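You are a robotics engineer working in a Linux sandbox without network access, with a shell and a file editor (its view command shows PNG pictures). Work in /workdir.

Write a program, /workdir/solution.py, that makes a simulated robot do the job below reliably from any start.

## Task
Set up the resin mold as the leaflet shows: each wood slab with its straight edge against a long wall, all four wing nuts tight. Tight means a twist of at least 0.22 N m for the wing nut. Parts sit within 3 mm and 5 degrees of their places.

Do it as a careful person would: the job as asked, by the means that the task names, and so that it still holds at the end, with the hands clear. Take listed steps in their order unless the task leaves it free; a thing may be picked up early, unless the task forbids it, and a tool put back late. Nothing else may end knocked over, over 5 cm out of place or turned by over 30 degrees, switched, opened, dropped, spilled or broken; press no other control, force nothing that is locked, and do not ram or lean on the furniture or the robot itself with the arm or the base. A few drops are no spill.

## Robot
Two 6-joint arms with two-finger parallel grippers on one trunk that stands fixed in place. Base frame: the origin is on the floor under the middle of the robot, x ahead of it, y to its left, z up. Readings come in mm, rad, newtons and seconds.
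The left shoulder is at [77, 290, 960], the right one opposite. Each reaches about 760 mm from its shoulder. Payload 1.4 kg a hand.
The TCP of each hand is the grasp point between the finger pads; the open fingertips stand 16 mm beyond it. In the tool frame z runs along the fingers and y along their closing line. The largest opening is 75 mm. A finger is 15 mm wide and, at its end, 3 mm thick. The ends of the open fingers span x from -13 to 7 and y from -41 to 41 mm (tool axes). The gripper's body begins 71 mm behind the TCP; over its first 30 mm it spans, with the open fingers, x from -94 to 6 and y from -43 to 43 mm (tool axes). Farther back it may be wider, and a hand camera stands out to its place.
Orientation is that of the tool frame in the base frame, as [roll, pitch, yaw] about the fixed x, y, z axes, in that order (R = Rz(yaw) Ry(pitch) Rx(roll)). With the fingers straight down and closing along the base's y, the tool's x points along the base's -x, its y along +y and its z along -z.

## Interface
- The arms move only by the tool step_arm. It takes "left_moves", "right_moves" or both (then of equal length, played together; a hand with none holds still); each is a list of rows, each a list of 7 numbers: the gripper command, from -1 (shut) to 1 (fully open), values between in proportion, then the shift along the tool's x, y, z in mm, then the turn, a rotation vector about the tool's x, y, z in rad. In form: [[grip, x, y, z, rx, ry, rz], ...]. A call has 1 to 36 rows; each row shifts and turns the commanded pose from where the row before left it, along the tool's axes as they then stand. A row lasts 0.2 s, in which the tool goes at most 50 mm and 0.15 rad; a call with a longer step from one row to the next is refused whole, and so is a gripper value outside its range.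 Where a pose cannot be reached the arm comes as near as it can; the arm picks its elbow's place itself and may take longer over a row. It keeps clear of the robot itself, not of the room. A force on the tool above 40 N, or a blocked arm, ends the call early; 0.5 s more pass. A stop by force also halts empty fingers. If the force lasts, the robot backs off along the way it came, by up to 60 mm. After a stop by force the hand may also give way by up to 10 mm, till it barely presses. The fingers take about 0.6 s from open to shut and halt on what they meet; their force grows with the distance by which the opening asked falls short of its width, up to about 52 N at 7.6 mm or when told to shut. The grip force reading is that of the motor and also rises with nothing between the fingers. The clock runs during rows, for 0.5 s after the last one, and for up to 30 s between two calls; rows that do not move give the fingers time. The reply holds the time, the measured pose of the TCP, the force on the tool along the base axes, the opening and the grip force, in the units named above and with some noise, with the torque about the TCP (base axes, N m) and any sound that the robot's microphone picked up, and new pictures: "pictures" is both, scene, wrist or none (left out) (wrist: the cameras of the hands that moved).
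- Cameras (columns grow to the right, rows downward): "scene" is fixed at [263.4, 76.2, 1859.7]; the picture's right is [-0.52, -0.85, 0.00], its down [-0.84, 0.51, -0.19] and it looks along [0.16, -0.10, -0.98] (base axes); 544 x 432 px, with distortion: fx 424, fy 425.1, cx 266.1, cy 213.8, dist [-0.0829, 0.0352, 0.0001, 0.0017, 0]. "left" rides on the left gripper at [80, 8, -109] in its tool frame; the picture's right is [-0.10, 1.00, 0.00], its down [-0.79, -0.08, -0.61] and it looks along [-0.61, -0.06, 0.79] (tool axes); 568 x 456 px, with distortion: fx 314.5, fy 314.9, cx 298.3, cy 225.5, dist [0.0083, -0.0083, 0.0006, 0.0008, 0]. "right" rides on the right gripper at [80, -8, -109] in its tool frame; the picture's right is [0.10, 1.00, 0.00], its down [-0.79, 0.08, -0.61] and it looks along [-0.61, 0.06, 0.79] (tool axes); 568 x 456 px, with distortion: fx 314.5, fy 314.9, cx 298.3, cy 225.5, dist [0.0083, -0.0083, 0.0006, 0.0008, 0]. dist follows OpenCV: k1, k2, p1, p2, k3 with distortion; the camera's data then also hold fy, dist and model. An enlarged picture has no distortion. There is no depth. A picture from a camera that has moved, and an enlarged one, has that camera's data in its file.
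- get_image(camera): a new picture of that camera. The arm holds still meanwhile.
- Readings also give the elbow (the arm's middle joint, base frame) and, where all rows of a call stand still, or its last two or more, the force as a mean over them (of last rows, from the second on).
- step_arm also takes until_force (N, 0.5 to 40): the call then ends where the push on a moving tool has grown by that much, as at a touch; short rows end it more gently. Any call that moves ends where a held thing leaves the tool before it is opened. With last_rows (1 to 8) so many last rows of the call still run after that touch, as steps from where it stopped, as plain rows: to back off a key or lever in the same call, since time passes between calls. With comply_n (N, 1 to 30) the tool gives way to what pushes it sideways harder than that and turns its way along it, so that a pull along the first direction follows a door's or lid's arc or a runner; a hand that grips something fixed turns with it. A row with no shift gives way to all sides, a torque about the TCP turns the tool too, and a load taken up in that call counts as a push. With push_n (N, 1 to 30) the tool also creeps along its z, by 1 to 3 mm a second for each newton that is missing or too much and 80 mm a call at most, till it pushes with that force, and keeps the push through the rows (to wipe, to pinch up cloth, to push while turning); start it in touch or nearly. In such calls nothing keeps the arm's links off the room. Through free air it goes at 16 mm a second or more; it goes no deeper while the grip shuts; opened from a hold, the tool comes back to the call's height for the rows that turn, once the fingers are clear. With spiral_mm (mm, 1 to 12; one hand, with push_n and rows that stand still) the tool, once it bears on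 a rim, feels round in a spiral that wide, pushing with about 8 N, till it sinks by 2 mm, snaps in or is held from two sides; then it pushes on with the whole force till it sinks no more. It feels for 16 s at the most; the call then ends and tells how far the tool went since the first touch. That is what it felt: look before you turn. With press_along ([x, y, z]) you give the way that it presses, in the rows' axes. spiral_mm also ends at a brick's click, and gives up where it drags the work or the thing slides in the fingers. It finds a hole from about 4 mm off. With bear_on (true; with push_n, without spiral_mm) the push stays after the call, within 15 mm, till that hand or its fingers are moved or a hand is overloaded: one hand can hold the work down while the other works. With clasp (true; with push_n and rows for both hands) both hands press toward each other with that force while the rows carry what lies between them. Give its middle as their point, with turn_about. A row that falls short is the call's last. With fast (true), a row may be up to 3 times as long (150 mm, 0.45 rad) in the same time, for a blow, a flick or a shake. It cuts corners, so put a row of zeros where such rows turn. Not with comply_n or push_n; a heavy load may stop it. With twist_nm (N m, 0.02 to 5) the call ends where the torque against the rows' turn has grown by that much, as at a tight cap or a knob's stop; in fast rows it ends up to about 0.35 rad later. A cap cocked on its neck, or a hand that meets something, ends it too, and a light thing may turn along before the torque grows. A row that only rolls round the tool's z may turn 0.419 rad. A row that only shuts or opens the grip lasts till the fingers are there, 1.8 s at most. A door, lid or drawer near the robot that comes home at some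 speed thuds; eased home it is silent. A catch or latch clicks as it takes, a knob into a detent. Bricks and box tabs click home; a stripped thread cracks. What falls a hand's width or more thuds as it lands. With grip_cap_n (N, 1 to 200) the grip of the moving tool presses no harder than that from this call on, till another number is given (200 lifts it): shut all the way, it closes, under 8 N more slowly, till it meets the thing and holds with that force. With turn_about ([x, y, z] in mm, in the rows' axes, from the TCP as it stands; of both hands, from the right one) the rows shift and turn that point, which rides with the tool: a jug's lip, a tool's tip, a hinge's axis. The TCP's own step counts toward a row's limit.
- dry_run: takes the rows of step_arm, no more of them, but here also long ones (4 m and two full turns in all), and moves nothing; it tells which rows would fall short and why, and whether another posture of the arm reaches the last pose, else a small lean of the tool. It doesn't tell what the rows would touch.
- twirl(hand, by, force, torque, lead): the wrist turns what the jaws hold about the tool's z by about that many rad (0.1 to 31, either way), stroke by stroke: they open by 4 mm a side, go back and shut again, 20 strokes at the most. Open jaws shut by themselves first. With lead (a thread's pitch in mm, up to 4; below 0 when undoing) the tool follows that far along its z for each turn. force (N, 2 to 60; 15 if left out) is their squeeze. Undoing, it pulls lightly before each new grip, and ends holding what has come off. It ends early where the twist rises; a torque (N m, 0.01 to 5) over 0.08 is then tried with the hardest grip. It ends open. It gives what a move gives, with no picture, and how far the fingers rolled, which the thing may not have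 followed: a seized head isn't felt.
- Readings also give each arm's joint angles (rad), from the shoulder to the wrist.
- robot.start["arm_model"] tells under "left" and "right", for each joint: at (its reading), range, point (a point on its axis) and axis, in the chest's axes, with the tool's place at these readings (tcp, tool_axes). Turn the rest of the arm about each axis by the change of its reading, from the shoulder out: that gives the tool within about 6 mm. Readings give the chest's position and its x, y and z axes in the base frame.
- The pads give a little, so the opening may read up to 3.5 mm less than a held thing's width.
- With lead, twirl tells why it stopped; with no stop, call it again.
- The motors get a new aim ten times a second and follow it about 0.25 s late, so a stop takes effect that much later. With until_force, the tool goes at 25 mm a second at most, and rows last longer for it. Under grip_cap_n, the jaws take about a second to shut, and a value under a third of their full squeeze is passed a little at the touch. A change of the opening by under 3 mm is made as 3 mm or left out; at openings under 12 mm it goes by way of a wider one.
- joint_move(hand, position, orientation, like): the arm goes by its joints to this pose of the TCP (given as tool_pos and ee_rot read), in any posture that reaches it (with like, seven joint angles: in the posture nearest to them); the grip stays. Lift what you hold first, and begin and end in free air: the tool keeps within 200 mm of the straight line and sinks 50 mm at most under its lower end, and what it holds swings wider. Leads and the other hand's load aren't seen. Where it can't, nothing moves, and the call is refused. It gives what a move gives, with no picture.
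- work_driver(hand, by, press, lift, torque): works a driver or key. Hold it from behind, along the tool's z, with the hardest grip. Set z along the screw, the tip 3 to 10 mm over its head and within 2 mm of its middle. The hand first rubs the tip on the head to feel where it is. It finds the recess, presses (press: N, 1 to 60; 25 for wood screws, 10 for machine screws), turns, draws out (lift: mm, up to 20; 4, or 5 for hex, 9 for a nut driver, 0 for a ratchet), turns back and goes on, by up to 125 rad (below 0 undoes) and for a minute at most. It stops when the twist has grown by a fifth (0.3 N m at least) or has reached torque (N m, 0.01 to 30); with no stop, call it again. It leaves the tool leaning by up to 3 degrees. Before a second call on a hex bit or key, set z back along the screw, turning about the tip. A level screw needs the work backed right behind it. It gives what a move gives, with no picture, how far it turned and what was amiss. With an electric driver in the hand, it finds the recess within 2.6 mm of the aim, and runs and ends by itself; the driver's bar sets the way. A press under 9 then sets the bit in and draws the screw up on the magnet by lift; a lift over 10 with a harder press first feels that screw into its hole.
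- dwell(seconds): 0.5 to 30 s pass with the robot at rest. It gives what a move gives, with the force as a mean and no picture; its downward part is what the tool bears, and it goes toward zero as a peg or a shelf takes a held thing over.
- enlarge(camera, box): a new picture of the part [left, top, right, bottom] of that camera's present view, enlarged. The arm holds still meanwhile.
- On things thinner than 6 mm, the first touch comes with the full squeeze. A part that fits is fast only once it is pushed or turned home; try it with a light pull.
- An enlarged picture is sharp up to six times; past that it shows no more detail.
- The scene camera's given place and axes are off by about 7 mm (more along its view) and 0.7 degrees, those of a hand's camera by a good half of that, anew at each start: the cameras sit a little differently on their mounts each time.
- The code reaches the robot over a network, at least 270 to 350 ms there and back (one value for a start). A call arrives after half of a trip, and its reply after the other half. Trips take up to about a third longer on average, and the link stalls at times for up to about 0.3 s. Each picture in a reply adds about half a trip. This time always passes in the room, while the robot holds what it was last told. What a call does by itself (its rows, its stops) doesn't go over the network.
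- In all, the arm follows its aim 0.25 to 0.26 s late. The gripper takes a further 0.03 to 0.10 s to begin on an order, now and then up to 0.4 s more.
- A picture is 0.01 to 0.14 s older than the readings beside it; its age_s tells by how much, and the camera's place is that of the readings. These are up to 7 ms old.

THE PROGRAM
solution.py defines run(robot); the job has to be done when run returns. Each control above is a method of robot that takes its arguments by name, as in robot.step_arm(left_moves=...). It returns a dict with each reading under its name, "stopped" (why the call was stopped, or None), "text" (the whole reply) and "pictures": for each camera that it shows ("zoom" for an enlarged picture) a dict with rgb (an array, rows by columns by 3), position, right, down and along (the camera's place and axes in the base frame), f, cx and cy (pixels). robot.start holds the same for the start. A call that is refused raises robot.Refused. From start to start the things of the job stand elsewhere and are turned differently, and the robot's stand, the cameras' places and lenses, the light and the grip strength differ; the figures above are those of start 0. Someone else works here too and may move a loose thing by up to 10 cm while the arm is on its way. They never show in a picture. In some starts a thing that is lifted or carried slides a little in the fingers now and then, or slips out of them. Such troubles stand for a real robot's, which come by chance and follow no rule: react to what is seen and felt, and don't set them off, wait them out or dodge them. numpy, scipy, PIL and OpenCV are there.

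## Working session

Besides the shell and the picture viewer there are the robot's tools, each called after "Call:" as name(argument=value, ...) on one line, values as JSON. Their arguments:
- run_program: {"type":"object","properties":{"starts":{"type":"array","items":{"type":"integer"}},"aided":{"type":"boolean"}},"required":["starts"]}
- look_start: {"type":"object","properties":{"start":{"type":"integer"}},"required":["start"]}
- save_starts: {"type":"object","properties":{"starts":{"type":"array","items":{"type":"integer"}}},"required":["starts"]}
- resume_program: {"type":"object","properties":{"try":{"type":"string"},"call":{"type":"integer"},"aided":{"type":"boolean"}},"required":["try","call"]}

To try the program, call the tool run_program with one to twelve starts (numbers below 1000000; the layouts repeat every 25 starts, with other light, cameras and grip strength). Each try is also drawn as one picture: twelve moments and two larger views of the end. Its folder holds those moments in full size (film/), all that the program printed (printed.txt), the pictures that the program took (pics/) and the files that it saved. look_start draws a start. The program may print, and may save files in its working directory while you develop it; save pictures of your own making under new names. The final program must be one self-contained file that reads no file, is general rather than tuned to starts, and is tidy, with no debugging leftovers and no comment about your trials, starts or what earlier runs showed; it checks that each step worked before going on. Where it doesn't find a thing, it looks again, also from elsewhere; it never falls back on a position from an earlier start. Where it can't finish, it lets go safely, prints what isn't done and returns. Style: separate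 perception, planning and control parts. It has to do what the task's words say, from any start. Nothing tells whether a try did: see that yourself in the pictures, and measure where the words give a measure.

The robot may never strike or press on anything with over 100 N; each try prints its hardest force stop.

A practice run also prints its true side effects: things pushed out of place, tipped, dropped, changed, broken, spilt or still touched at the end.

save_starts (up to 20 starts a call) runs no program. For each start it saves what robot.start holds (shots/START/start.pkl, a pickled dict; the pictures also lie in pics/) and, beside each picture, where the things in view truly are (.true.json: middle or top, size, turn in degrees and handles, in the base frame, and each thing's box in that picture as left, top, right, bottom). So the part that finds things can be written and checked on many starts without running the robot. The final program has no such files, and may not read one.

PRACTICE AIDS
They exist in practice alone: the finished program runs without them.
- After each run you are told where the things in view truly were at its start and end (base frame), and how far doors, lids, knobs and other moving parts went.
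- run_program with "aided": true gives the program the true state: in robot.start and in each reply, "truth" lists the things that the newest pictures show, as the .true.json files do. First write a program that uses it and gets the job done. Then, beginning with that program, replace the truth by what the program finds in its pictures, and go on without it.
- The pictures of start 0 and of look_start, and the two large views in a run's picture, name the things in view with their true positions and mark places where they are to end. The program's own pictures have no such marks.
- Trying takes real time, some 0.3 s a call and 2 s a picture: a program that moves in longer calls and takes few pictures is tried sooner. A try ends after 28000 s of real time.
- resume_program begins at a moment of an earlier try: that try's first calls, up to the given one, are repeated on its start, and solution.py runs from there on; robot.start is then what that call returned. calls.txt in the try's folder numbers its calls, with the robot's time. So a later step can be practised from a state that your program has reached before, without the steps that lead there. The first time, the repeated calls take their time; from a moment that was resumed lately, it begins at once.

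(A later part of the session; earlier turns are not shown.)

Call:
run_program(starts=[6,2])

```text
start 6: the program crashed; ended at 85 s after 24 calls; force stops 0; side effects: river side0 is still touched; picture: runs/014_start6/film.png
truly, at the start (base frame, mm): long mold wall middle [527.0, 261.0, 753.0], turned -1.0 degrees; short mold wall middle [391.0, 107.0, 753.0], turned -174.0 degrees; walnut slab middle [522.0, -150.0, 749.0], turned -10.0 degrees; clamp bar middle [592.0, 370.0, 749.0], turned -89.0 degrees; long mold wall middle [550.0, 303.0, 753.0], turned -1.0 degrees; short mold wall middle [374.0, -79.0, 753.0], turned -1.0 degrees; maple slab middle [530.0, -250.0, 749.0], turned 0.0 degrees; clamp bar middle [558.0, 471.0, 749.0], turned -73.0 degrees; wing nut middle [466.0, -378.0, 750.0], turned -70.0 degrees; wing nut middle [407.0, -344.0, 750.0], turned 148.0 degrees; wing nut middle [590.0, -316.0, 750.0], turned 22.0 degrees; wing nut middle [636.0, -413.0, 750.0], turned -176.0 degrees; mold base middle [570.0, 50.0, 772.0], turned -90.0 degrees
truly, at the end (base frame, mm): long mold wall middle [521.0, 261.0, 776.0], turned -1.0 degrees; short mold wall middle [391.0, 107.0, 753.0], turned -174.0 degrees; walnut slab middle [522.0, -150.0, 749.0], turned -10.0 degrees; clamp bar middle [592.0, 370.0, 749.0], turned -89.0 degrees; long mold wall middle [550.0, 303.0, 753.0], turned -1.0 degrees; short mold wall middle [374.0, -79.0, 753.0], turned -1.0 degrees; maple slab middle [530.0, -250.0, 749.0], turned 0.0 degrees; clamp bar middle [558.0, 471.0, 749.0], turned -73.0 degrees; wing nut middle [466.0, -378.0, 750.0], turned -70.0 degrees; wing nut middle [407.0, -344.0, 750.0], turned 148.0 degrees; wing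 nut middle [590.0, -316.0, 750.0], turned 22.0 degrees; wing nut middle [636.0, -413.0, 750.0], turned -176.0 degrees; mold base middle [570.0, 50.0, 772.0], turned -90.0 degrees; mold leaflet middle [819.0, 50.0, 873.0], turned -90.0 degrees
Traceback (most recent call last):
  File "solution.py", line 2151, in run
    try: Job(Recorder(robot)).work()
         ~~~~~~~~~~~~~~~~~~~~~~~~~^^
  File "solution.py", line 2090, in work
    step()
    ~~~~^^
  File "solution.py", line 1991, in <lambda>
    yield "the near long wall", lambda: self.mount(LONG_WALL, NEAR_WALL)
                                        ~~~~~~~~~~^^^^^^^^^^^^^^^^^^^^^^
  File "solution.py", line 2044, in mount
    self.insert(plan.arm, local, ENTRY[shape])
    ~~~~~~~~~~~^^^^^^^^^^^^^^^^^^^^^^^^^^^^^^^
  File "solution.py", line 1875, in insert
    self.line_up(arm, local, entry + 4)
    ~~~~~~~~~~~~^^^^^^^^^^^^^^^^^^^^^^^
  File "solution.py", line 1832, in line_up
    self.go_over(arm, arm.carrying(self.base.pose @ local), height + 12)
    ~~~~~~~~~~~~^^^^^^^^^^^^^^^^^^^^^^^^^^^^^^^^^^^^^^^^^^^^^^^^^^^^^^^^
  File "solution.py", line 1704, in go_over
    above = hover(arm.hand, relief, points, tool, least)
  File "solution.py", line 1172, in hover
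    for height in range(least, 200, 10):
                  ~~~~~^^^^^^^^^^^^^^^^
TypeError: 'float' object cannot be interpreted as an integer

start 2: the program crashed; ended at 87 s after 26 calls; force stops 0; side effects: river side0 is still touched; picture: runs/014_start2/film.png
truly, at the start (base frame, mm): long mold wall middle [520.0, 285.0, 753.0], turned -4.0 degrees; short mold wall middle [395.0, 167.0, 753.0], turned -141.0 degrees; walnut slab middle [559.0, -103.0, 749.0], turned 2.0 degrees; clamp bar middle [591.0, 407.0, 749.0], turned 99.0 degrees; long mold wall middle [540.0, 344.0, 753.0], turned -4.0 degrees; short mold wall middle [412.0, 1.0, 753.0], turned 3.0 degrees; maple slab middle [489.0, -178.0, 749.0], turned 3.0 degrees; clamp bar middle [671.0, 533.0, 749.0], turned 51.0 degrees; wing nut middle [443.0, -273.0, 750.0], turned 85.0 degrees; wing nut middle [549.0, -246.0, 750.0], turned 160.0 degrees; wing nut middle [511.0, -355.0, 750.0], turned -36.0 degrees; wing nut middle [570.0, -330.0, 750.0], turned 92.0 degrees; mold base middle [570.0, 100.0, 772.0], turned -90.0 degrees
truly, at the end (base frame, mm): long mold wall middle [514.0, 286.0, 776.0], turned -4.0 degrees; short mold wall middle [395.0, 167.0, 753.0], turned -141.0 degrees; walnut slab middle [559.0, -103.0, 749.0], turned 2.0 degrees; clamp bar middle [591.0, 407.0, 749.0], turned 99.0 degrees; long mold wall middle [540.0, 344.0, 753.0], turned -4.0 degrees; short mold wall middle [412.0, 1.0, 753.0], turned 3.0 degrees; maple slab middle [489.0, -178.0, 749.0], turned 3.0 degrees; clamp bar middle [671.0, 533.0, 749.0], turned 51.0 degrees; wing nut middle [443.0, -273.0, 750.0], turned 85.0 degrees; wing nut middle [549.0, -246.0, 750.0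], turned 160.0 degrees; wing nut middle [511.0, -355.0, 750.0], turned -36.0 degrees; wing nut middle [570.0, -330.0, 750.0], turned 92.0 degrees; mold base middle [570.0, 100.0, 772.0], turned -90.0 degrees; mold leaflet middle [808.0, 33.0, 873.0], turned -86.0 degrees
Traceback (most recent call last):
  File "solution.py", line 2151, in run
    try: Job(Recorder(robot)).work()
         ~~~~~~~~~~~~~~~~~~~~~~~~~^^
  File "solution.py", line 2090, in work
    step()
    ~~~~^^
  File "solution.py", line 1991, in <lambda>
    yield "the near long wall", lambda: self.mount(LONG_WALL, NEAR_WALL)
                                        ~~~~~~~~~~^^^^^^^^^^^^^^^^^^^^^^
  File "solution.py", line 2044, in mount
    self.insert(plan.arm, local, ENTRY[shape])
    ~~~~~~~~~~~^^^^^^^^^^^^^^^^^^^^^^^^^^^^^^^
  File "solution.py", line 1875, in insert
    self.line_up(arm, local, entry + 4)
    ~~~~~~~~~~~~^^^^^^^^^^^^^^^^^^^^^^^
  File "solution.py", line 1832, in line_up
    self.go_over(arm, arm.carrying(self.base.pose @ local), height + 12)
    ~~~~~~~~~~~~^^^^^^^^^^^^^^^^^^^^^^^^^^^^^^^^^^^^^^^^^^^^^^^^^^^^^^^^
  File "solution.py", line 1704, in go_over
    above = hover(arm.hand, relief, points, tool, least)
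  File "solution.py", line 1172, in hover
    for height in range(least, 200, 10):
                  ~~~~~^^^^^^^^^^^^^^^^
TypeError: 'float' object cannot be interpreted as an integer
```

```bash
cd /workdir; for d in runs/014*; do echo $d; grep -v "look\|checkpoint" $d/log.txt | cut -c1-150 | head -120; done
```

```text
runs/014_start2
  0 STEP 0 finding the parts
  8 survey lost []
 20 STEP 1 the near long wall
 20 plan long wall left True 0.2 [524.6 279.4] [491.5  95. ]
 24   lower [-0.1 -0.5 -0.6 -0.   0.2 -0. ]
 25   shut 21.6 21.6
 26   held [ 0.6 -0.1 -0.5 -0.   0.1 -0. ]
runs/014_start6
  0 STEP 0 finding the parts
  7 survey lost []
 19 STEP 1 the near long wall
 19 plan long wall left True 0.4 [529.6 258.6] [491.2  47.8]
 22   lower [ 1.  -0.2  0.3  0.1 -0.2 -0. ]
 23   shut 21.4 21.6
 24   held [ 0.3 -0.1 -0.  -0.  -0.   0.1]
```

```bash
cd /workdir && ls && wc -l src/* dev/* && cat src/a_geometry.py src/b_models.py
```

```text
dev
old
pics
runs
shots
solution.py
src
start0
view
    170 src/a_geometry.py
    242 src/b_models.py
    126 src/c_belief.py
    327 src/d_vision.py
    224 src/e_world.py
    321 src/f_planning.py
    210 src/g_control.py
    351 src/h_handling.py
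    132 src/i_job.py
     78 dev/ba.py
    255 dev/calib.pkl
    256 dev/calib2.pkl
     13 dev/chk_map.py
     14 dev/core.py
     18 dev/data.py
     44 dev/dbg.py
     14 dev/dist.py
     11 dev/draw.py
     25 dev/e1.py
     28 dev/e2.py
     19 dev/e3.py
     38 dev/e4.py
      3 dev/full.py
     25 dev/kin0.py
     69 dev/lib0.py
     70 dev/maps.pkl
     70 dev/maps2.pkl
     19 dev/meas0.py
     21 dev/meas1.py
      4 dev/mk.py
     11 dev/mon.py
     12 dev/mont.py
      8 dev/res.sh
    121 dev/sil.pkl
     22 dev/t1.py
     15 dev/t10.py
     20 dev/t11.py
     12 dev/t12.py
     37 dev/t13.py
     30 dev/t2.py
     31 dev/t3.py
     46 dev/t4.py
     15 dev/t5.py
      8 dev/t6.py
     37 dev/t7.py
     13 dev/t8.py
     11 dev/t9.py
     26 dev/t9b.py
     44 dev/x1.py
     11 dev/x2.py
     32 dev/x3.py
     24 dev/x4.py
     17 dev/x5.py
   3800 total
"""Sets up the resin mold: long walls, short walls, slabs, clamp bars and wing nuts.

Lengths are in mm, angles in rad unless a name says otherwise, poses are 4 x 4 matrices.
The parts of this file: geometry, models, perception, planning, control, the job.
"""
import functools
import itertools

import cv2
import numpy as np
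from scipy import ndimage
from scipy.spatial import ConvexHull
from scipy.spatial.transform import Rotation

# ======================================================================================
# Geometry
# ======================================================================================
inv = np.linalg.inv
norm = np.linalg.norm
rad = np.radians
UP = np.array([0.0, 0.0, 1.0])


def rot(vector):
    return cv2.Rodrigues(np.asarray(vector, float))[0]


def rotvec(matrix):
    return Rotation.from_matrix(matrix[:3, :3]).as_rotvec()


def rot_x(angle):
    c, s = np.cos(angle), np.sin(angle)
    return np.array([[1, 0, 0], [0, c, -s], [0, s, c]])


def rot_y(angle):
    c, s = np.cos(angle), np.sin(angle)
    return np.array([[c, 0, s], [0, 1, 0], [-s, 0, c]])


def rot_z(angle):
    c, s = np.cos(angle), np.sin(angle)
    return np.array([[c, -s, 0], [s, c, 0], [0, 0, 1]])


def skew(vector):
    x, y, z = vector
    return np.array([[0, -z, y], [z, 0, -x], [-y, x, 0]])


def pose(rotation=np.eye(3), position=(0, 0, 0)):
    out = np.eye(4)
    out[:3, :3], out[:3, 3] = rotation, position
    return out


def flat(x, y, z, yaw=0.0):
    return pose(rot_z(yaw), (x, y, z))


def yaw_of(frame):
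    return np.arctan2(frame[1, 0], frame[0, 0])


def wrap(angle, period=2 * np.pi):
    return (angle + period / 2) % period - period / 2


def apply(frame, points):
    return np.asarray(points, float) @ frame[:3, :3].T + frame[:3, 3]


def shifted(frame, step):
    return pose(frame[:3, :3], frame[:3, 3] + step)


def raised(frame, height):
    return shifted(frame, UP * height)


def slid(frame, x=0.0, y=0.0, z=0.0):
    """The frame, moved along its own axes."""
    return shifted(frame, frame[:3, :3] @ [x, y, z])


def turned(frame, vector, pivot):
    """The frame, turned by a rotation vector about a point."""
    turn = rot(vector)
    return pose(turn @ frame[:3, :3], turn @ (frame[:3, 3] - pivot) + pivot)


def nudged(frame, twist):
    return pose(rot(twist[3:]) @ frame[:3, :3], frame[:3, 3] + twist[:3])


def difference(frame, origin):
    """The twist that nudges origin to frame."""
    return np.r_[frame[:3, 3] - origin[:3, 3], rotvec(frame[:3, :3] @ origin[:3, :3].T)]


def blend(start, end, share):
    return nudged(start, share * difference(end, start))


def spread(shift, turn_deg):
    """Six standard deviations of a pose, from one or three values for each half."""
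    return np.r_[np.ones(3) * shift, rad(np.ones(3) * turn_deg)]


def rectangle(length, width):
    return np.array([[-1, -1], [1, -1], [1, 1], [-1, 1]]) * [length / 2, width / 2]


def circle(x, y, radius, count=12):
    angles = np.arange(count) * 2 * np.pi / count
    return np.c_[x + radius * np.cos(angles), y + radius * np.sin(angles)]


def at_height(points, z):
    return np.c_[points, np.full(len(points), float(z))]


def prism(outline, low, high):
    return np.vstack([at_height(outline, low), at_height(outline, high)])


def box(xs, ys, zs):
    return np.array(list(itertools.product(xs, ys, zs)), float)


def along_line(corners, step):
    """Points at about even steps along a chain of corners, and the chain's direction at each."""
    points, directions = [], []
    for a, b in zip(corners, corners[1:]):
        a, b = np.asarray(a, float), np.asarray(b, float)
        count = max(1, round(norm(b - a) / step))
        points.extend(a + (b - a) * (i + 0.5) / count for i in range(count))
        directions.extend([(b - a) / norm(b - a)] * count)
    return np.array(points), np.array(directions)


class Solid:
    """The convex hull of some points."""

    def __init__(self, corners):
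        self.corners = np.asarray(corners, float)
        planes = np.unique(ConvexHull(self.corners).equations.round(4), axis=0)
        self.normals, self.offsets = planes[:, :3], planes[:, 3]

    def points(self, step):
        """Points at about this step on the edges and across the faces."""
        lines = [np.linspace(*self.corners[pair], int(norm(np.diff(self.corners[pair], axis=0)) / step) + 2)
                 for pair in map(list, {tuple(sorted(pair)) for face in ConvexHull(self.corners).simplices
                                        for pair in itertools.combinations(face, 2)})]
        return np.unique(np.vstack(lines).round(1), axis=0)

    def distance(self, points):
        """About how far the points are outside; negative inside."""
        return (points @ self.normals.T + self.offsets).max(axis=-1)

    def hides(self, eye, points, margin):
        """Whether the solid, grown by the margin, lies between the eye and each point."""
        start = self.normals @ eye + self.offsets - margin
        rate = (points - eye) @ self.normals.T
        crossing = -start / np.where(np.abs(rate) < 1e-9, 1e-9, rate)
        enter = np.where(rate < 0, crossing, 0).max(axis=1)
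        leave = np.where(rate >= 0, crossing, 1).min(axis=1)
        return enter < np.minimum(leave, 1)

# ======================================================================================
# Models of the parts
# ======================================================================================
STUD_X, STUD_Y, STUD_RADIUS, STUD_TOP = 60.0, 81.0, 4.0, 65.0
STUDS = [(sx * STUD_X, sy * STUD_Y) for sy in (-1, 1) for sx in (-1, 1)]
PLATE_TOP, WALL_HEIGHT = 15.0, 26.0
NOTCH_X, NOTCH_WIDTH, NOTCH_DEPTH = 116.0, 13.2, 5.0
BARK = 2.2
FACE_EDGE, DARK_EDGE, ANY_EDGE = range(3)  # bounds the top face / has its darker side inside / neither


class Shape:
    """A part as the cameras see it: a top face with holes, over a solid body.

    Its x runs along its length and its z up from its underside.
    """

    def __init__(self, name, colour, outline, height, holes=(), footprint=None, period=2 * np.pi):
        self.name, self.colour, self.height, self.period = name, colour, height, period
        self.outline, self.holes = np.asarray(outline, float), holes
        self.footprint = self.outline if footprint is None else footprint
        self.length, self.width = np.ptp(self.footprint, axis=0)
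        self.extras = self.make_extras()
        self.solids = [Solid(prism(self.footprint, 0, height))] + self.extras
        self.top = max(solid.corners[:, 2].max() for solid in self.solids)
        self.rim, self.outward = self.make_rim()
        self.face = self.make_face()
        self.sole = at_height(along_line([*self.footprint, self.footprint[0]], 6.0)[0], 0)

    def make_extras(self):
        """The solids that stand out of the body."""
        return []

    def make_rim(self):
        points, directions = along_line([*self.outline, self.outline[0]], 1.5)
        normals = directions[:, ::-1] * [1, -1]
        ring = circle(0, 0, 1, 28)
        for x, y, radius in self.holes:
            points, normals = np.vstack([points, ring * radius + [x, y]]), np.vstack([normals, -ring])
        return at_height(points, self.height), at_height(normals, 0)

    def make_face(self):
        step = max(1.2, np.sqrt(self.length * self.width / 250))
        xs, ys = (np.arange(-size / 2 + step / 2, size / 2, step) for size in (self.length, self.width))
        contour = self.outline.astype(np.float32)
        inside = [(x, y) for x in xs for y in ys
                  if cv2.pointPolygonTest(contour, (x, y), True) > 1.0
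                  and all(np.hypot(x - hx, y - hy) > r + 1.0 for hx, hy, r in self.holes)]
        return at_height(inside, self.height)

    def sides(self, x):
        """Where the two long sides are that pads at this x meet."""
        points = along_line([*self.footprint, self.footprint[0]], 1.0)[0]
        ys = points[np.abs(points[:, 0] - x) < 7, 1]
        return ys.min(), ys.max()

    def edges(self, eye):
        """Points on the edges that show from the eye, with their directions, outward ways and kinds."""
        shown = np.ones(len(self.rim), bool)
        for solid in self.extras:
            shown &= ~solid.hides(eye, self.rim, 0.7)
        return self.rim[shown], np.cross(UP, self.outward[shown]), self.outward[shown], np.full(shown.sum(), FACE_EDGE)


def joined(*edge_sets):
    return tuple(np.concatenate(column) for column in zip(*edge_sets))


def post_sides(x, y, radius, heights, eye, kind):
    """The two edges of an upright cylinder, seen from the eye."""
    ray = np.array([x, y]) - eye[:2]
    across = np.array([-ray[1], ray[0], 0]) / norm(ray)
    heights = heights if norm(ray) > 5 * radius else heights[:0]
    outward = np.repeat([across, -across], len(heights), axis=0)
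    points = np.c_[np.tile([x, y], (len(outward), 1)), np.tile(heights, 2)] + radius * outward
    return points, np.tile(UP, (len(points), 1)), outward, np.full(len(points), kind)


class BaseShape(Shape):
    def make_extras(self):
        return [Solid(prism(circle(x, y, STUD_RADIUS), PLATE_TOP, STUD_TOP)) for x, y in STUDS]

    def edges(self, eye):
        heights = np.arange(PLATE_TOP + 4, STUD_TOP - 2.5, 1.5)
        return joined(super().edges(eye), *(post_sides(x, y, 3.85, heights, eye, DARK_EDGE) for x, y in STUDS))


class NutShape(Shape):
    HUB_RADIUS, WING_THICKNESS = 9.0, 3.0
    WING = np.array([(9, 2), (13.6, 2.9), (18.8, 10.4), (18.8, 17.5), (15.7, 19.7), (10.7, 17), (7.1, 10.2)])

    def make_extras(self):
        half = self.WING_THICKNESS / 2
        return [Solid([(side * x, y, z) for x, z in self.WING for y in (-half, half)]) for side in (-1, 1)]

    def edges(self, eye):
        sets = [post_sides(0, 0, self.HUB_RADIUS, np.arange(1.5, 9, 1.0), eye, ANY_EDGE)]
        profile, directions = along_line(np.insert(self.WING, 1, 0, axis=1), 1.0)
        facets = directions[:, ::-1] * [1, 0, -1]
        for side, face in itertools.product((-1, 1), (-1, 1)):
            mirror = np.array([side, 1, 1])
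            points = profile * mirror + [0, face * self.WING_THICKNESS / 2, 0]
            shown = (face * (eye - points)[:, 1] > 0) | (((eye - points) * facets * mirror).sum(axis=1) > 0)
            sets.append((points[shown], directions[shown] * mirror, facets[shown] * mirror,
                         np.full(shown.sum(), ANY_EDGE)))
        edges = joined(*sets)
        shown = ~np.any([solid.hides(eye, edges[0], -0.3) for solid in self.solids], axis=0)
        return joined(super().edges(eye), [column[shown] for column in edges])


def long_wall_outline():
    near, far, inner = NOTCH_X - NOTCH_WIDTH / 2, NOTCH_X + NOTCH_WIDTH / 2, 10.8 - NOTCH_DEPTH
    half = [(131.8, 10.8), (far, 10.8), (far, inner), (near, inner), (near, 10.8)]
    return [(-131.8, -10.8), (131.8, -10.8)] + half + [(-x, y) for x, y in half[::-1]]


def slab_shape(name, widths):
    """A slab from its widths at even steps; the straight edge is on its -y side."""
    xs, edge = np.linspace(108.2, -108.2, len(widths)), -(max(widths) + BARK) / 2
    wavy = np.c_[xs, edge + np.array(widths[::-1])]
    straight = [(-108.2, edge), (108.2, edge)]
    return Shape(name + " slab", name, np.vstack([straight, wavy]), 18.0,
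                 footprint=np.vstack([straight, wavy + [0, BARK]]))


BASE = BaseShape("mold base", "white", rectangle(279.3, 199.3), PLATE_TOP - 0.3, period=np.pi)
LONG_WALL = Shape("long wall", "blue", long_wall_outline(), WALL_HEIGHT,
                  holes=[(-STUD_X, 0, 4.4), (STUD_X, 0, 4.4)])
SHORT_WALL = Shape("short wall", "blue", rectangle(147.4, 10.6), WALL_HEIGHT - 0.2,
                   footprint=rectangle(149, 12), period=np.pi)
WALNUT = slab_shape("walnut", [32.1, 30.9, 30.7, 31.8, 32.7, 33.4, 33.6, 34.1, 34.7, 36.6, 39.8, 43.0,
                               45.4, 46.2, 45.3, 43.3, 41.2, 39.8, 39.0, 38.3, 37.0, 35.4])
MAPLE = slab_shape("maple", [33.0, 36.4, 40.3, 43.0, 44.3, 44.4, 43.5, 42.7, 42.3, 42.2, 41.9, 40.8,
                             38.3, 34.8, 31.6, 29.8, 29.3, 30.4, 32.4, 34.2, 35.3, 35.8])
BAR = Shape("clamp bar", "metal", rectangle(189.7, 23.6), 17.5,
            holes=[(-STUD_Y, 0, 4.65), (STUD_Y, 0, 4.65)], period=np.pi)
NUT = NutShape("wing nut", "metal", circle(0, 0, 8.4, 32), 10.2, holes=[(0, 0, 4.35)],
               footprint=circle(0, 0, NutShape.HUB_RADIUS, 16), period=np.pi)
LEAFLET_WIDTH, LEAFLET_HEIGHT, LEAFLET_DEPTH, LEAFLET_SLOPE = 420.0, 265.0, 200.0, 0.53
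KIT = {BASE: 1, LONG_WALL: 2, SHORT_WALL: 2, MAPLE: 1, WALNUT: 1, BAR: 2, NUT: 4}

# Where the leaflet puts each part, in the base's axes: x to the robot's right, y away from it.
INNER_FACE, SLAB_TOP = STUD_Y - LONG_WALL.width / 2, PLATE_TOP + WALNUT.height
BAR_TOP = SLAB_TOP + BAR.height
NEAR_WALL, FAR_WALL = flat(0, -STUD_Y, PLATE_TOP), flat(0, STUD_Y, PLATE_TOP, np.pi)
SHORT_WALL_PLACES = [flat(side * NOTCH_X, 0, PLATE_TOP, np.pi / 2) for side in (-1, 1)]
SLAB_PLACES = {WALNUT: flat(0, WALNUT.width / 2 - INNER_FACE, PLATE_TOP),
               MAPLE: flat(0, INNER_FACE - MAPLE.width / 2, PLATE_TOP, np.pi)}
BAR_PLACES = [flat(side * STUD_X, 0, SLAB_TOP, np.pi / 2) for side in (-1, 1)]
NUT_PLACES = [flat(x, y, BAR_TOP) for x, y in STUDS]


# ======================================================================================
# Models of the hand and the arm
# ======================================================================================
SIDE = {"left": 1, "right": -1}
FULL_OPENING, FINGERTIP = 75.0, 16.0
DOWN = np.diag([-1.0, 1.0, -1.0])
UPPER_ARM, FOREARM, WRIST = 264.0, np.array([-60.0, 0.0, 245.0]), 74.0
TOOL = np.array([44.0, 0.0, 166.3])  # from the wrist's centre to the TCP, in the tool's axes
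# The joints: azimuth, shoulder, elbow, wrist pitch, wrist tilt, roll.
JOINT_LIMITS = np.array([[-2.5, -1.5, 0.3, -1.536, -1.53, -2.06], [2.5, 2.06, 3.05, 1.536, 1.53, 2.06]])


class FingerShape:
    """The outline of a fingertip, in the tool's axes with the pad at y = 0."""
    colour = "black"
    solids, face = [], None

    def __init__(self, side):
        self.name, mirror = "finger", [1, side, 1]
        lines = [([(4, 0, 16), (-6, 0, 16), (-9.5, 0, 12)], (0, -1, 0)),
                 ([(6, 0.7, 15.9), (6, 2.0, 15.9)], (1, 0, 1)),
                 ([(6, 2.7, 14.8), (6, 6.3, -4)], (0, 1, 0))]
        self.sets = []
        for corners, outward in lines:
            points, directions = along_line(np.array(corners) * mirror, 0.7)
            self.sets.append((points, directions, np.tile(np.array(outward) * mirror, (len(points), 1)),
                              np.full(len(points), DARK_EDGE)))

    def edges(self, eye):
        return joined(*self.sets)


@functools.cache
def hand_solids(opening):
    """The fingers, the gripper's body and the camera, in the tool's axes."""
    sections = [box((-7, 6), (0, 3), [FINGERTIP]), box((-30, 7), (0, 8), [-9]), box((-58, 8), (0, 19), [-33]),
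                box((-100, 9), (0, 28), (-46, -64))]
    solids = [Solid(np.vstack(pair) * [1, side, 1] + [0, side * opening / 2, 0])
              for side in (-1, 1) for pair in zip(sections, sections[1:])]
    return solids + [Solid(box((-94, 9), (-43, 43), (-64, -80))), Solid(box((-76, -12), (-32, 32), (-80, -200)))]


@functools.cache
def hand_points(opening):
    """Points all over the hand and its camera, in the tool's axes."""
    camera = Solid(box((-10, 10), (-30, 30), (-22, 0)) @ rot_y(-rad(37.6)).T + [80, 0, -109])
    return np.vstack([solid.points(8.0) for solid in [*hand_solids(opening), camera]])


def arm_chain(joints):
    """A point on each joint's axis, the axes and the tool's pose, from the arm's foot."""
    azimuth, shoulder, elbow, pitch, tilt, roll = joints
    swing = rot_z(azimuth)
    upper, fore, hand = (swing @ rot_y(angle) for angle in np.cumsum([shoulder, elbow, pitch]))
    points = np.cumsum([np.zeros(3), swing[:, 0] * 20, upper[:, 2] * UPPER_ARM, fore @ FOREARM, hand[:, 2] * WRIST,
                        np.zeros(3)], axis=0)
    hanging = hand @ rot_y(-np.pi)
    rotation = hanging @ rot_x(tilt) @ rot_z(roll) @ DOWN
    axes = np.array([UP, swing[:, 1], swing[:, 1], swing[:, 1], hanging[:, 0], -rotation[:, 2]])
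    return points, axes, pose(rotation, points[-1] + rotation @ TOOL)


def arm_joints(tool):
    """The joints for a pose from the arm's foot, and the distance from the shoulder to the wrist."""
    centre = tool[:3, 3] - tool[:3, :3] @ TOOL
    azimuth = np.arctan2(centre[1], centre[0])
    hand = rot_z(-azimuth) @ tool[:3, :3] @ DOWN
    pitch = np.arctan2(hand[0, 2], hand[2, 2]) + np.pi
    out, up = np.hypot(*centre[:2]) - 20 - WRIST * np.sin(pitch), centre[2] - WRIST * np.cos(pitch)
    stretch, fore = np.hypot(out, up), norm(FOREARM)
    bend = np.arccos(np.clip((stretch ** 2 - UPPER_ARM ** 2 - fore ** 2) / (2 * UPPER_ARM * fore), -1, 1))
    shoulder = np.arctan2(out, up) - np.arctan2(fore * np.sin(bend), UPPER_ARM + fore * np.cos(bend))
    elbow = bend + np.arctan2(-FOREARM[0], FOREARM[2])
    tilt, roll = np.arcsin(np.clip(-hand[1, 2], -1, 1)), np.arctan2(hand[1, 0], hand[1, 1])
    return np.array([azimuth, shoulder, elbow, pitch - shoulder - elbow, tilt, roll]), stretch


def weight_torques(joints):
    """About what the arm's own weight puts on each joint, in N m."""
    points, axes, tool = arm_chain(joints)
    masses = [(points[1:3].mean(axis=0), 1.0, 1), (points[2:4].mean(axis=0), 0.8, 2), (points[4], 0.4, 3),
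              (apply(tool, (-44, 0, -100)), 0.7, 5)]
    torques = np.zeros(6)
    for centre, kilograms, last_joint in masses:
        arms = centre - points[:last_joint + 1]
        torques[:last_joint + 1] += 9.81e-3 * kilograms * (
            arms[:, 0] * axes[:last_joint + 1, 1] - arms[:, 1] * axes[:last_joint + 1, 0])
    return torques
```

```bash
cd /workdir && cat src/f_planning.py
```

```text
# ======================================================================================
# Planning
# ======================================================================================
MOST_STRETCH = 513.0


def hanging(hand, point, lean=0.0, roll=0.0):
    """The tool pointing down at a point; at no roll its camera is toward the arm's foot, and it leans that way."""
    azimuth = np.arctan2(*(np.asarray(point) - hand.foot[:3, 3])[1::-1])
    return pose(rot_z(azimuth) @ rot_y(-lean) @ rot_z(roll) @ DOWN, point)


def strain(hand, tool):
    """How near the arm's limits the pose is: 0 is easy, infinite is beyond them."""
    joints, stretch = hand.joints_for(tool)
    room = np.minimum(joints - JOINT_LIMITS[0], JOINT_LIMITS[1] - joints).min()
    if stretch > MOST_STRETCH or room < 0.05:
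        return np.inf
    return max(0, (stretch - 470) / 30) ** 2 + max(0, (0.2 - room) / 0.12) ** 2


def drawn_in(hand, tool, radius=np.inf):
    """The pose, moved toward the arm's foot till it is within the radius and within reach."""
    way = (tool[:3, 3] - hand.foot[:3, 3]) * [1, 1, 0]
    for distance in np.arange(min(radius, norm(way)), 180, -4):
        nearer = shifted(tool, way * (distance / norm(way) - 1))
        if strain(hand, nearer) < np.inf:
            return nearer
    return None


def parking_pose(hand, eye):
    """A folded pose, out to the arm's own side, that hides least of the work area from the eye."""
    spots = np.array([(x, y, TABLE_HEIGHT) for x in range(300, 700, 40) for y in range(-500, 700, 40)], float)
    rays = (spots - eye) / norm(spots - eye, axis=1, keepdims=True)
    options = []
    for azimuth, height in itertools.product(rad(np.arange(15, 101, 17)), (930, 1010)):
        way = np.sign(hand.foot[1, 3]) * azimuth
        tool = hanging(hand, (*(hand.foot[:2, 3] + 200 * np.array([np.cos(way), np.sin(way)])), height))
        joints = apply(hand.foot, arm_chain(hand.joints_for(tool)[0])[0])
        links = along_line([*joints[1:5], tool[:3, 3]], 30)[0] - eye
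        hidden_share = (norm(np.cross(links[:, None], rays), axis=2).min(axis=0) < 60).mean()
        options.append((hidden_share + 0.01 * abs(azimuth - 1) + strain(hand, tool), tool))
    return min(options, key=lambda option: option[0])[1]




class Relief:
    """How high things stand on the table, as a grid. Zones are outlines to keep free."""
    STEP = 2.0

    def __init__(self, world, but=(), zones=()):
        self.level, self.grown = world.level, {}
        layers = [(outline, self.level + 5) for outline in zones]
        solids = [(frame, solid) for frame, steps, _ in world.furniture() for solid in steps]
        for body in world.resting():
            if body not in but:
                solids += [(body.pose, solid) for solid in body.shape.extras]
                corners = apply(body.pose, at_height(body.shape.footprint, body.shape.height))
                layers.append((corners, corners[:, 2].max()))
        for frame, solid in solids:
            corners = apply(frame, solid.corners)
            layers.append((cv2.convexHull(corners[:, :2].astype(np.float32))[:, 0], corners[:, 2].max()))
        self.heights = np.full(self.cells(WORK_AREA[1])[::-1], self.level, np.float32)
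        for outline, top in sorted(layers, key=lambda layer: layer[1]):
            cv2.fillPoly(self.heights, [self.cells(outline)], float(top))

    def cells(self, points):
        return ((points[..., :2] - WORK_AREA[0]) / self.STEP).round().astype(np.int32)

    def clearance(self, points, margin):
        """How high the points are over everything within the margin to their sides."""
        if margin not in self.grown:
            size = 2 * round(margin / self.STEP) + 1
            self.grown[margin] = cv2.dilate(self.heights, cv2.getStructuringElement(cv2.MORPH_ELLIPSE, (size, size)))
        columns, rows = np.clip(self.cells(points), 0, np.array(self.heights.shape[::-1]) - 1).T
        return (points[:, 2] - self.grown[margin][rows, columns]).min()


def hover(hand, relief, points, tool, least):
    """The lowest pose over the given one in which the points, in the tool's axes, are well clear."""
    for height in range(least, 200, 10):
        above = drawn_in(hand, raised(tool, height))
        if above is not None and relief.clearance(apply(above, points), 12) > 10:
            return above
    return None


def route(hand, relief, points, goal):
    """Joint readings that lead from where the hand is to the goal, with the points clear of everything."""
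    first, last = hand.joints, hand.joints_for(goal)[0]
    ends = [hand.pose, goal]
    tight = [min(10, relief.clearance(apply(end, points), 12)) for end in ends]
    ways = [[]]
    for height, radius in itertools.product((110, 140, 180), (np.inf, 420, 320)):
        vias = [drawn_in(hand, raised(end, max(0, relief.level + height - end[2, 3])), radius) for end in ends]
        if all(via is not None for via in vias):
            vias = [hand.joints_for(via)[0] for via in vias]
            ways += [vias[:1], vias[1:], vias]

    def shortfall(way):
        worst = 0.0
        for a, b in zip([first, *way], [*way, last]):
            for joints in np.linspace(a, b, 2 + int(np.abs((b - a) * [30, 20, 20, 15, 15, 8]).max())):
                tool = hand.pose_at(joints)
                wanted = min(25, *(gap - 2 + 0.15 * norm(tool[:3, 3] - end[:3, 3]) for gap, end in zip(tight, ends)))
                worst = max(worst, wanted - relief.clearance(apply(tool, points), 12))
        return worst

    ways.sort(key=lambda way: np.abs(np.diff([first, *way, last], axis=0)).sum() + 0.1 * len(way))
    free = next((way for way in ways if shortfall(way) == 0), None)
    return [*(min(ways, key=shortfall) if free is None else free), last]


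class Grasp:
    """A way to hold a part by its long sides, with the tool leaning about its closing line.

    Only an exact grasp will do for mounting. Short is by how much the fingertips stop before a nut's middle.
    """
    TIP_HEIGHTS = {LONG_WALL: 6.0, SHORT_WALL: 7.0, WALNUT: 3.5, MAPLE: 3.5, BAR: 6.0, NUT: 2.5}

    def __init__(self, shape, offset, turn, lean, short=0.0):
        low, high = shape.sides(offset)
        self.shape, self.width = shape, high - low
        self.opening = 52.0 if shape is NUT else min(FULL_OPENING, self.width + 16)
        rotation = rot_z(turn) @ rot_y(-lean) @ DOWN
        tips = box((-7, 6), [0], [FINGERTIP]) @ rotation.T
        pinch = rotation[:, 2] * (14 if shape is NUT else 8) + rot_z(turn)[:, 0] * short
        self.tool = pose(rotation, (offset - pinch[0], (low + high) / 2 - pinch[1],
                                    self.TIP_HEIGHTS[shape] + short / 2 - tips[:, 2].min()))
        slope = np.subtract(shape.sides(offset + 4), shape.sides(offset - 4))[1] / 8 if shape in SLAB_PLACES else 0
        self.cost = (offset / 30) ** 2 + (lean / rad(25)) ** 2 + (slope / 0.25) ** 2 + short
        self.exact = abs(offset) <= 40 and abs(lean) < rad(36)
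        if shape is NUT:
            self.cost += min(2.0, (wrap(turn, np.pi) / rad(20)) ** 2)
            self.exact = abs(wrap(turn, np.pi)) < rad(16) and lean == 0

    def strain(self, hand, frame):
        return strain(hand, frame @ self.tool)

    def fits(self, relief, frame, opening):
        return relief.clearance(apply(frame @ self.tool, hand_points(round(opening))), 2) > 1


@functools.cache
def grasps(shape):
    """The ways to hold a shape, the best first."""
    if shape is NUT:
        ways = [(0, turn, rad(lean), short) for turn in rad(np.arange(0, 360, 15))
                for lean, short in ((0, 0), (15, 0), (30, 0), (40, 0), (47, 0), (53, 0), (55, 4), (56, 8), (57, 12), (58, 16))]
    else:
        offsets = [offset for offset in range(-60, 61, 10) if abs(offset) < shape.length / 3]
        ways = itertools.product(offsets, (0, np.pi), rad([-22, -11, 0, 10, 20, 28, 35, 43]))
    return sorted((Grasp(shape, *way) for way in ways), key=lambda grasp: grasp.cost)


def holds(arms, relief, frame, candidates, opening=None):
    """The cost of each pair of an arm and a grasp that works on a part at this pose."""
    out = {}
    for grasp in candidates:
        costs = {(arm, grasp): grasp.cost / 2 + grasp.strain(arm.hand, frame) for arm in arms}
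        if min(costs.values()) < np.inf and grasp.fits(relief, frame, opening(grasp) if opening else grasp.opening):
            out.update((hold, cost) for hold, cost in costs.items() if cost < np.inf)
    return out


def free_places(world, relief, shape):
    """Places on the table, near the robot, where a part has room all round; its ends may overhang."""
    out, near, margin = [], world.outline[:, 0].min(), 30 if shape is NUT else 10
    for x, y in itertools.product(np.arange(max(near + 28, 270), 580, 22), np.arange(-540, 700, 25)):
        for yaw in np.arange(0, shape.period - 0.1, np.pi / 8):
            place = flat(x, y, world.level, yaw)
            if (relief.clearance(apply(place, np.vstack([shape.sole, shape.sole * 0.4])), margin) > -1
                    and world.on_table(apply(place, rectangle(shape.length / 2, shape.width) @ np.eye(2, 3))).min() > 14):
                out.append(place)
    return out


def best_few(costs, count=8):
    """The cheapest holds of each arm and each way round."""
    groups = {}
    for arm, grasp in sorted(costs, key=costs.get):
        groups.setdefault((arm, grasp.tool[1, 1] > 0), []).append((arm, grasp))
    return sorted((hold for group in groups.values() for hold in group[:count]), key=costs.get)


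class Transfer:
    """One carry of a part: by which arm, in which grasp and to which pose; final unless to a stop on the way."""

    def __init__(self, cost, body, hold, place, final):
        self.cost, self.body, (self.arm, self.grasp), self.place, self.final = cost, body, hold, place, final


def release_opening(grasp):
    return grasp.opening if grasp.shape is NUT else grasp.width + 6


def plan_transfer(world, arms, body, goals, zones=(), last_arms=None):
    """The next carry that brings a part toward one of the goals, or just out of the zones; None if it is out of reach."""
    shape, others = body.shape, Relief(world, [body])
    starts = holds(arms, Relief(world), body.pose, grasps(shape))
    exact = [grasp for grasp in grasps(shape) if grasp.exact]
    ends = {}
    for goal in goals:
        for (arm, grasp), cost in holds(last_arms or arms, others, goal, exact, release_opening).items():
            cost += grasp.strain(arm.hand, raised(goal, 55)) / 2
            if cost < ends.get((arm, grasp), (np.inf,))[0]:
                ends[arm, grasp] = cost, goal
    plans = [Transfer(starts[hold] + cost, body, hold, goal, True) for hold, (cost, goal) in ends.items() if hold in starts]
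    best = min(plans, key=lambda plan: plan.cost, default=None)
    if not starts or (goals and not ends) or (best and best.cost < 4):
        return best

    firsts, seconds = best_few(starts), best_few({hold: cost for hold, (cost, _) in ends.items()})
    places = free_places(world, Relief(world, [body], zones), shape)
    for place in sorted(places, key=lambda place: norm(place[:2, 3] - body.pose[:2, 3])):
        toll = 2 + norm(place[:2, 3] - body.pose[:2, 3]) / 250
        if best and toll + starts[firsts[0]] + (ends[seconds[0]][0] if goals else 0) > best.cost:
            break

        def cheapest(choices, cost_of):
            for arm, grasp in choices:
                cost = cost_of((arm, grasp)) + grasp.cost / 2 + grasp.strain(arm.hand, place)
                if cost < np.inf and grasp.fits(others, place, grasp.opening):
                    return cost, (arm, grasp)
            return np.inf, None

        onward = cheapest(seconds, lambda hold: ends[hold][0])[0] if goals else 0
        cost, hold = cheapest(firsts, starts.get) if onward < np.inf else (np.inf, None)
        if toll + cost + onward < (best.cost if best else np.inf):
            best = Transfer(toll + cost + onward, body, hold, place, False)
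    return best


def plan_rake(world, arms, body):
    """For a long part out of reach: an arm, and the poses between which its open fingers pull the part nearer."""
    relief, others, options = Relief(world), Relief(world, [body]), []
    for arm, side, offset, lean in itertools.product(arms, (-1, 1), np.linspace(-0.4, 0.4, 9), rad([15, 25, 35, 42, 48])):
        rotation = rot_z(side * np.pi / 2) @ rot_y(-lean) @ DOWN
        tip = (offset * body.shape.length, side * (body.shape.width / 2 + 7 + body.shape.height * np.tan(lean)), 4)
        start = body.pose @ pose(rotation, tip - rotation @ [6, 0, FINGERTIP])
        way = -side * body.pose[:3, 1]
        outward = (start[:3, 3] - arm.hand.foot[:3, 3]) * [1, 1, 0]
        gain, cost = -way @ outward / norm(outward), strain(arm.hand, start) + 8 * offset ** 2 + lean
        if gain < 0.2 or cost == np.inf or relief.clearance(apply(start, hand_points(50)), 2) < 1:
            continue
        for length in (130, 100, 70, 45):
            end, frame = shifted(start, way * length), shifted(body.pose, way * (length - 25))
            if (strain(arm.hand, end) < np.inf and others.clearance(apply(end, hand_points(50)), 2) > 1
                    and world.on_table([frame[:3, 3]])[0] > 50):
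                crowded = others.clearance(apply(frame, body.shape.sole), 2) < -1
                options.append((cost - gain * length / 25 + 3 * crowded, arm, start, end))
    return min(options, key=lambda option: option[0])[1:] if options else None


def plan_nudge(world, arms, slab, x):
    """An arm, and the poses between which its shut fingers push a slab toward its wall at this x of the slab."""
    relief, options = Relief(world), []
    for arm, turn, lean, room in itertools.product(arms, (0, np.pi), rad([-22, -11, 0, 10, 20, 28, 35]), (12, 9)):
        rotation = rot_z(turn) @ rot_y(-lean) @ DOWN
        tips = box((-7, 6), [0], [FINGERTIP]) @ rotation.T
        edge = slab.shape.sides(x)[1]
        local = pose(rotation, (x - 10 * rotation[0, 2], edge + room, 4 - tips[:, 2].min()))
        start, end = slab.pose @ local, world.base.pose @ SLAB_PLACES[slab.shape] @ shifted(local, [0, 3 - room, 0])
        cost = strain(arm.hand, start) + strain(arm.hand, end) + (lean / rad(25)) ** 2 - room / 10 + 0.5 * arm.parked
        if cost < np.inf and relief.clearance(apply(start, hand_points(0)), 2) > 1:
            options.append((cost, arm, start, end))
    return min(options, key=lambda option: option[0])[1:] if options else None


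def plan_strokes(hand, stud):
    """The strain of half turns round a stud, and the tool's yaw against the stud's axes at their start."""
    def worst(yaw):
        return max(strain(hand, stud @ flat(0, 0, z, yaw - turn) @ pose(DOWN))
                   for z in (18, 42) for turn in np.linspace(0, np.pi, 5))

    ahead = yaw_of(inv(stud) @ hanging(hand, stud[:3, 3]) @ pose(DOWN))
    return min((worst(ahead + rad(roll)) + abs(roll - 90) / 200, ahead + rad(roll)) for roll in (80, 90, 100))


def swept_zone(start, goal):
    """The outline of the table that the base covers on its way."""
    corners = at_height(rectangle(BASE.length + 12, BASE.width + 12), 0)
    return cv2.convexHull(np.vstack([apply(start, corners), apply(goal, corners)])[:, :2].astype(np.float32))[:, 0]


def in_zone(world, zone):
    """The loose parts that reach into an outline."""
    return [body for body in world.loose()
            if any(cv2.pointPolygonTest(zone, (float(x), float(y)), False) > 0 for x, y, _ in apply(body.pose, body.shape.sole))]


def near_berth(world):
    """Where the base is within the arms' reach: as near as the table's edge allows."""
    x, y = world.base.pose[:2, 3]
    near = next(x for x in np.arange(400, 700, 2.0) if world.on_table([(x - BASE.width / 2, y + dy) for dy in (-140, 140)]).min() > 3)
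    return flat(min(x, near), y, world.level, -np.pi / 2)


def screwing_berth(world, arms):
    """The nearest place for the base, along the table's edge, at which an arm can turn round every stud."""
    near, options = near_berth(world), []
    for y in np.arange(-320, 321, 20):
        berth = flat(near[0, 3], y, world.level, -np.pi / 2)
        worst = max(min(plan_strokes(arm.hand, berth @ place)[0] for arm in arms) for place in NUT_PLACES)
        if worst < np.inf and world.on_table(apply(berth, at_height(BASE.outline, 0))).min() > 0:
            crowd = len(in_zone(world, swept_zone(world.base.pose, berth)))
            options.append((worst + abs(y - near[1, 3]) / 150 + 5 * crowd, berth))
    return min(options, key=lambda option: option[0])[1] if options else near


def plan_tow(world, arms, goal):
    """The arm, the mounted part and the grasp on it by which the base is best slid to the goal."""
    relief, options = Relief(world), []
    for handle in world.mounted(BAR) or world.mounted(LONG_WALL):
        for (arm, grasp), cost in holds(arms, relief, handle.pose, grasps(handle.shape)).items():
            lever = abs((handle.state @ grasp.tool)[0, 3]) / 100
            options.append((cost + grasp.cost + grasp.strain(arm.hand, goal @ handle.state) + lever, arm, handle, grasp))
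    best = min(options, key=lambda option: option[0], default=(np.inf,))
    return best[1:] if best[0] < np.inf else None
```

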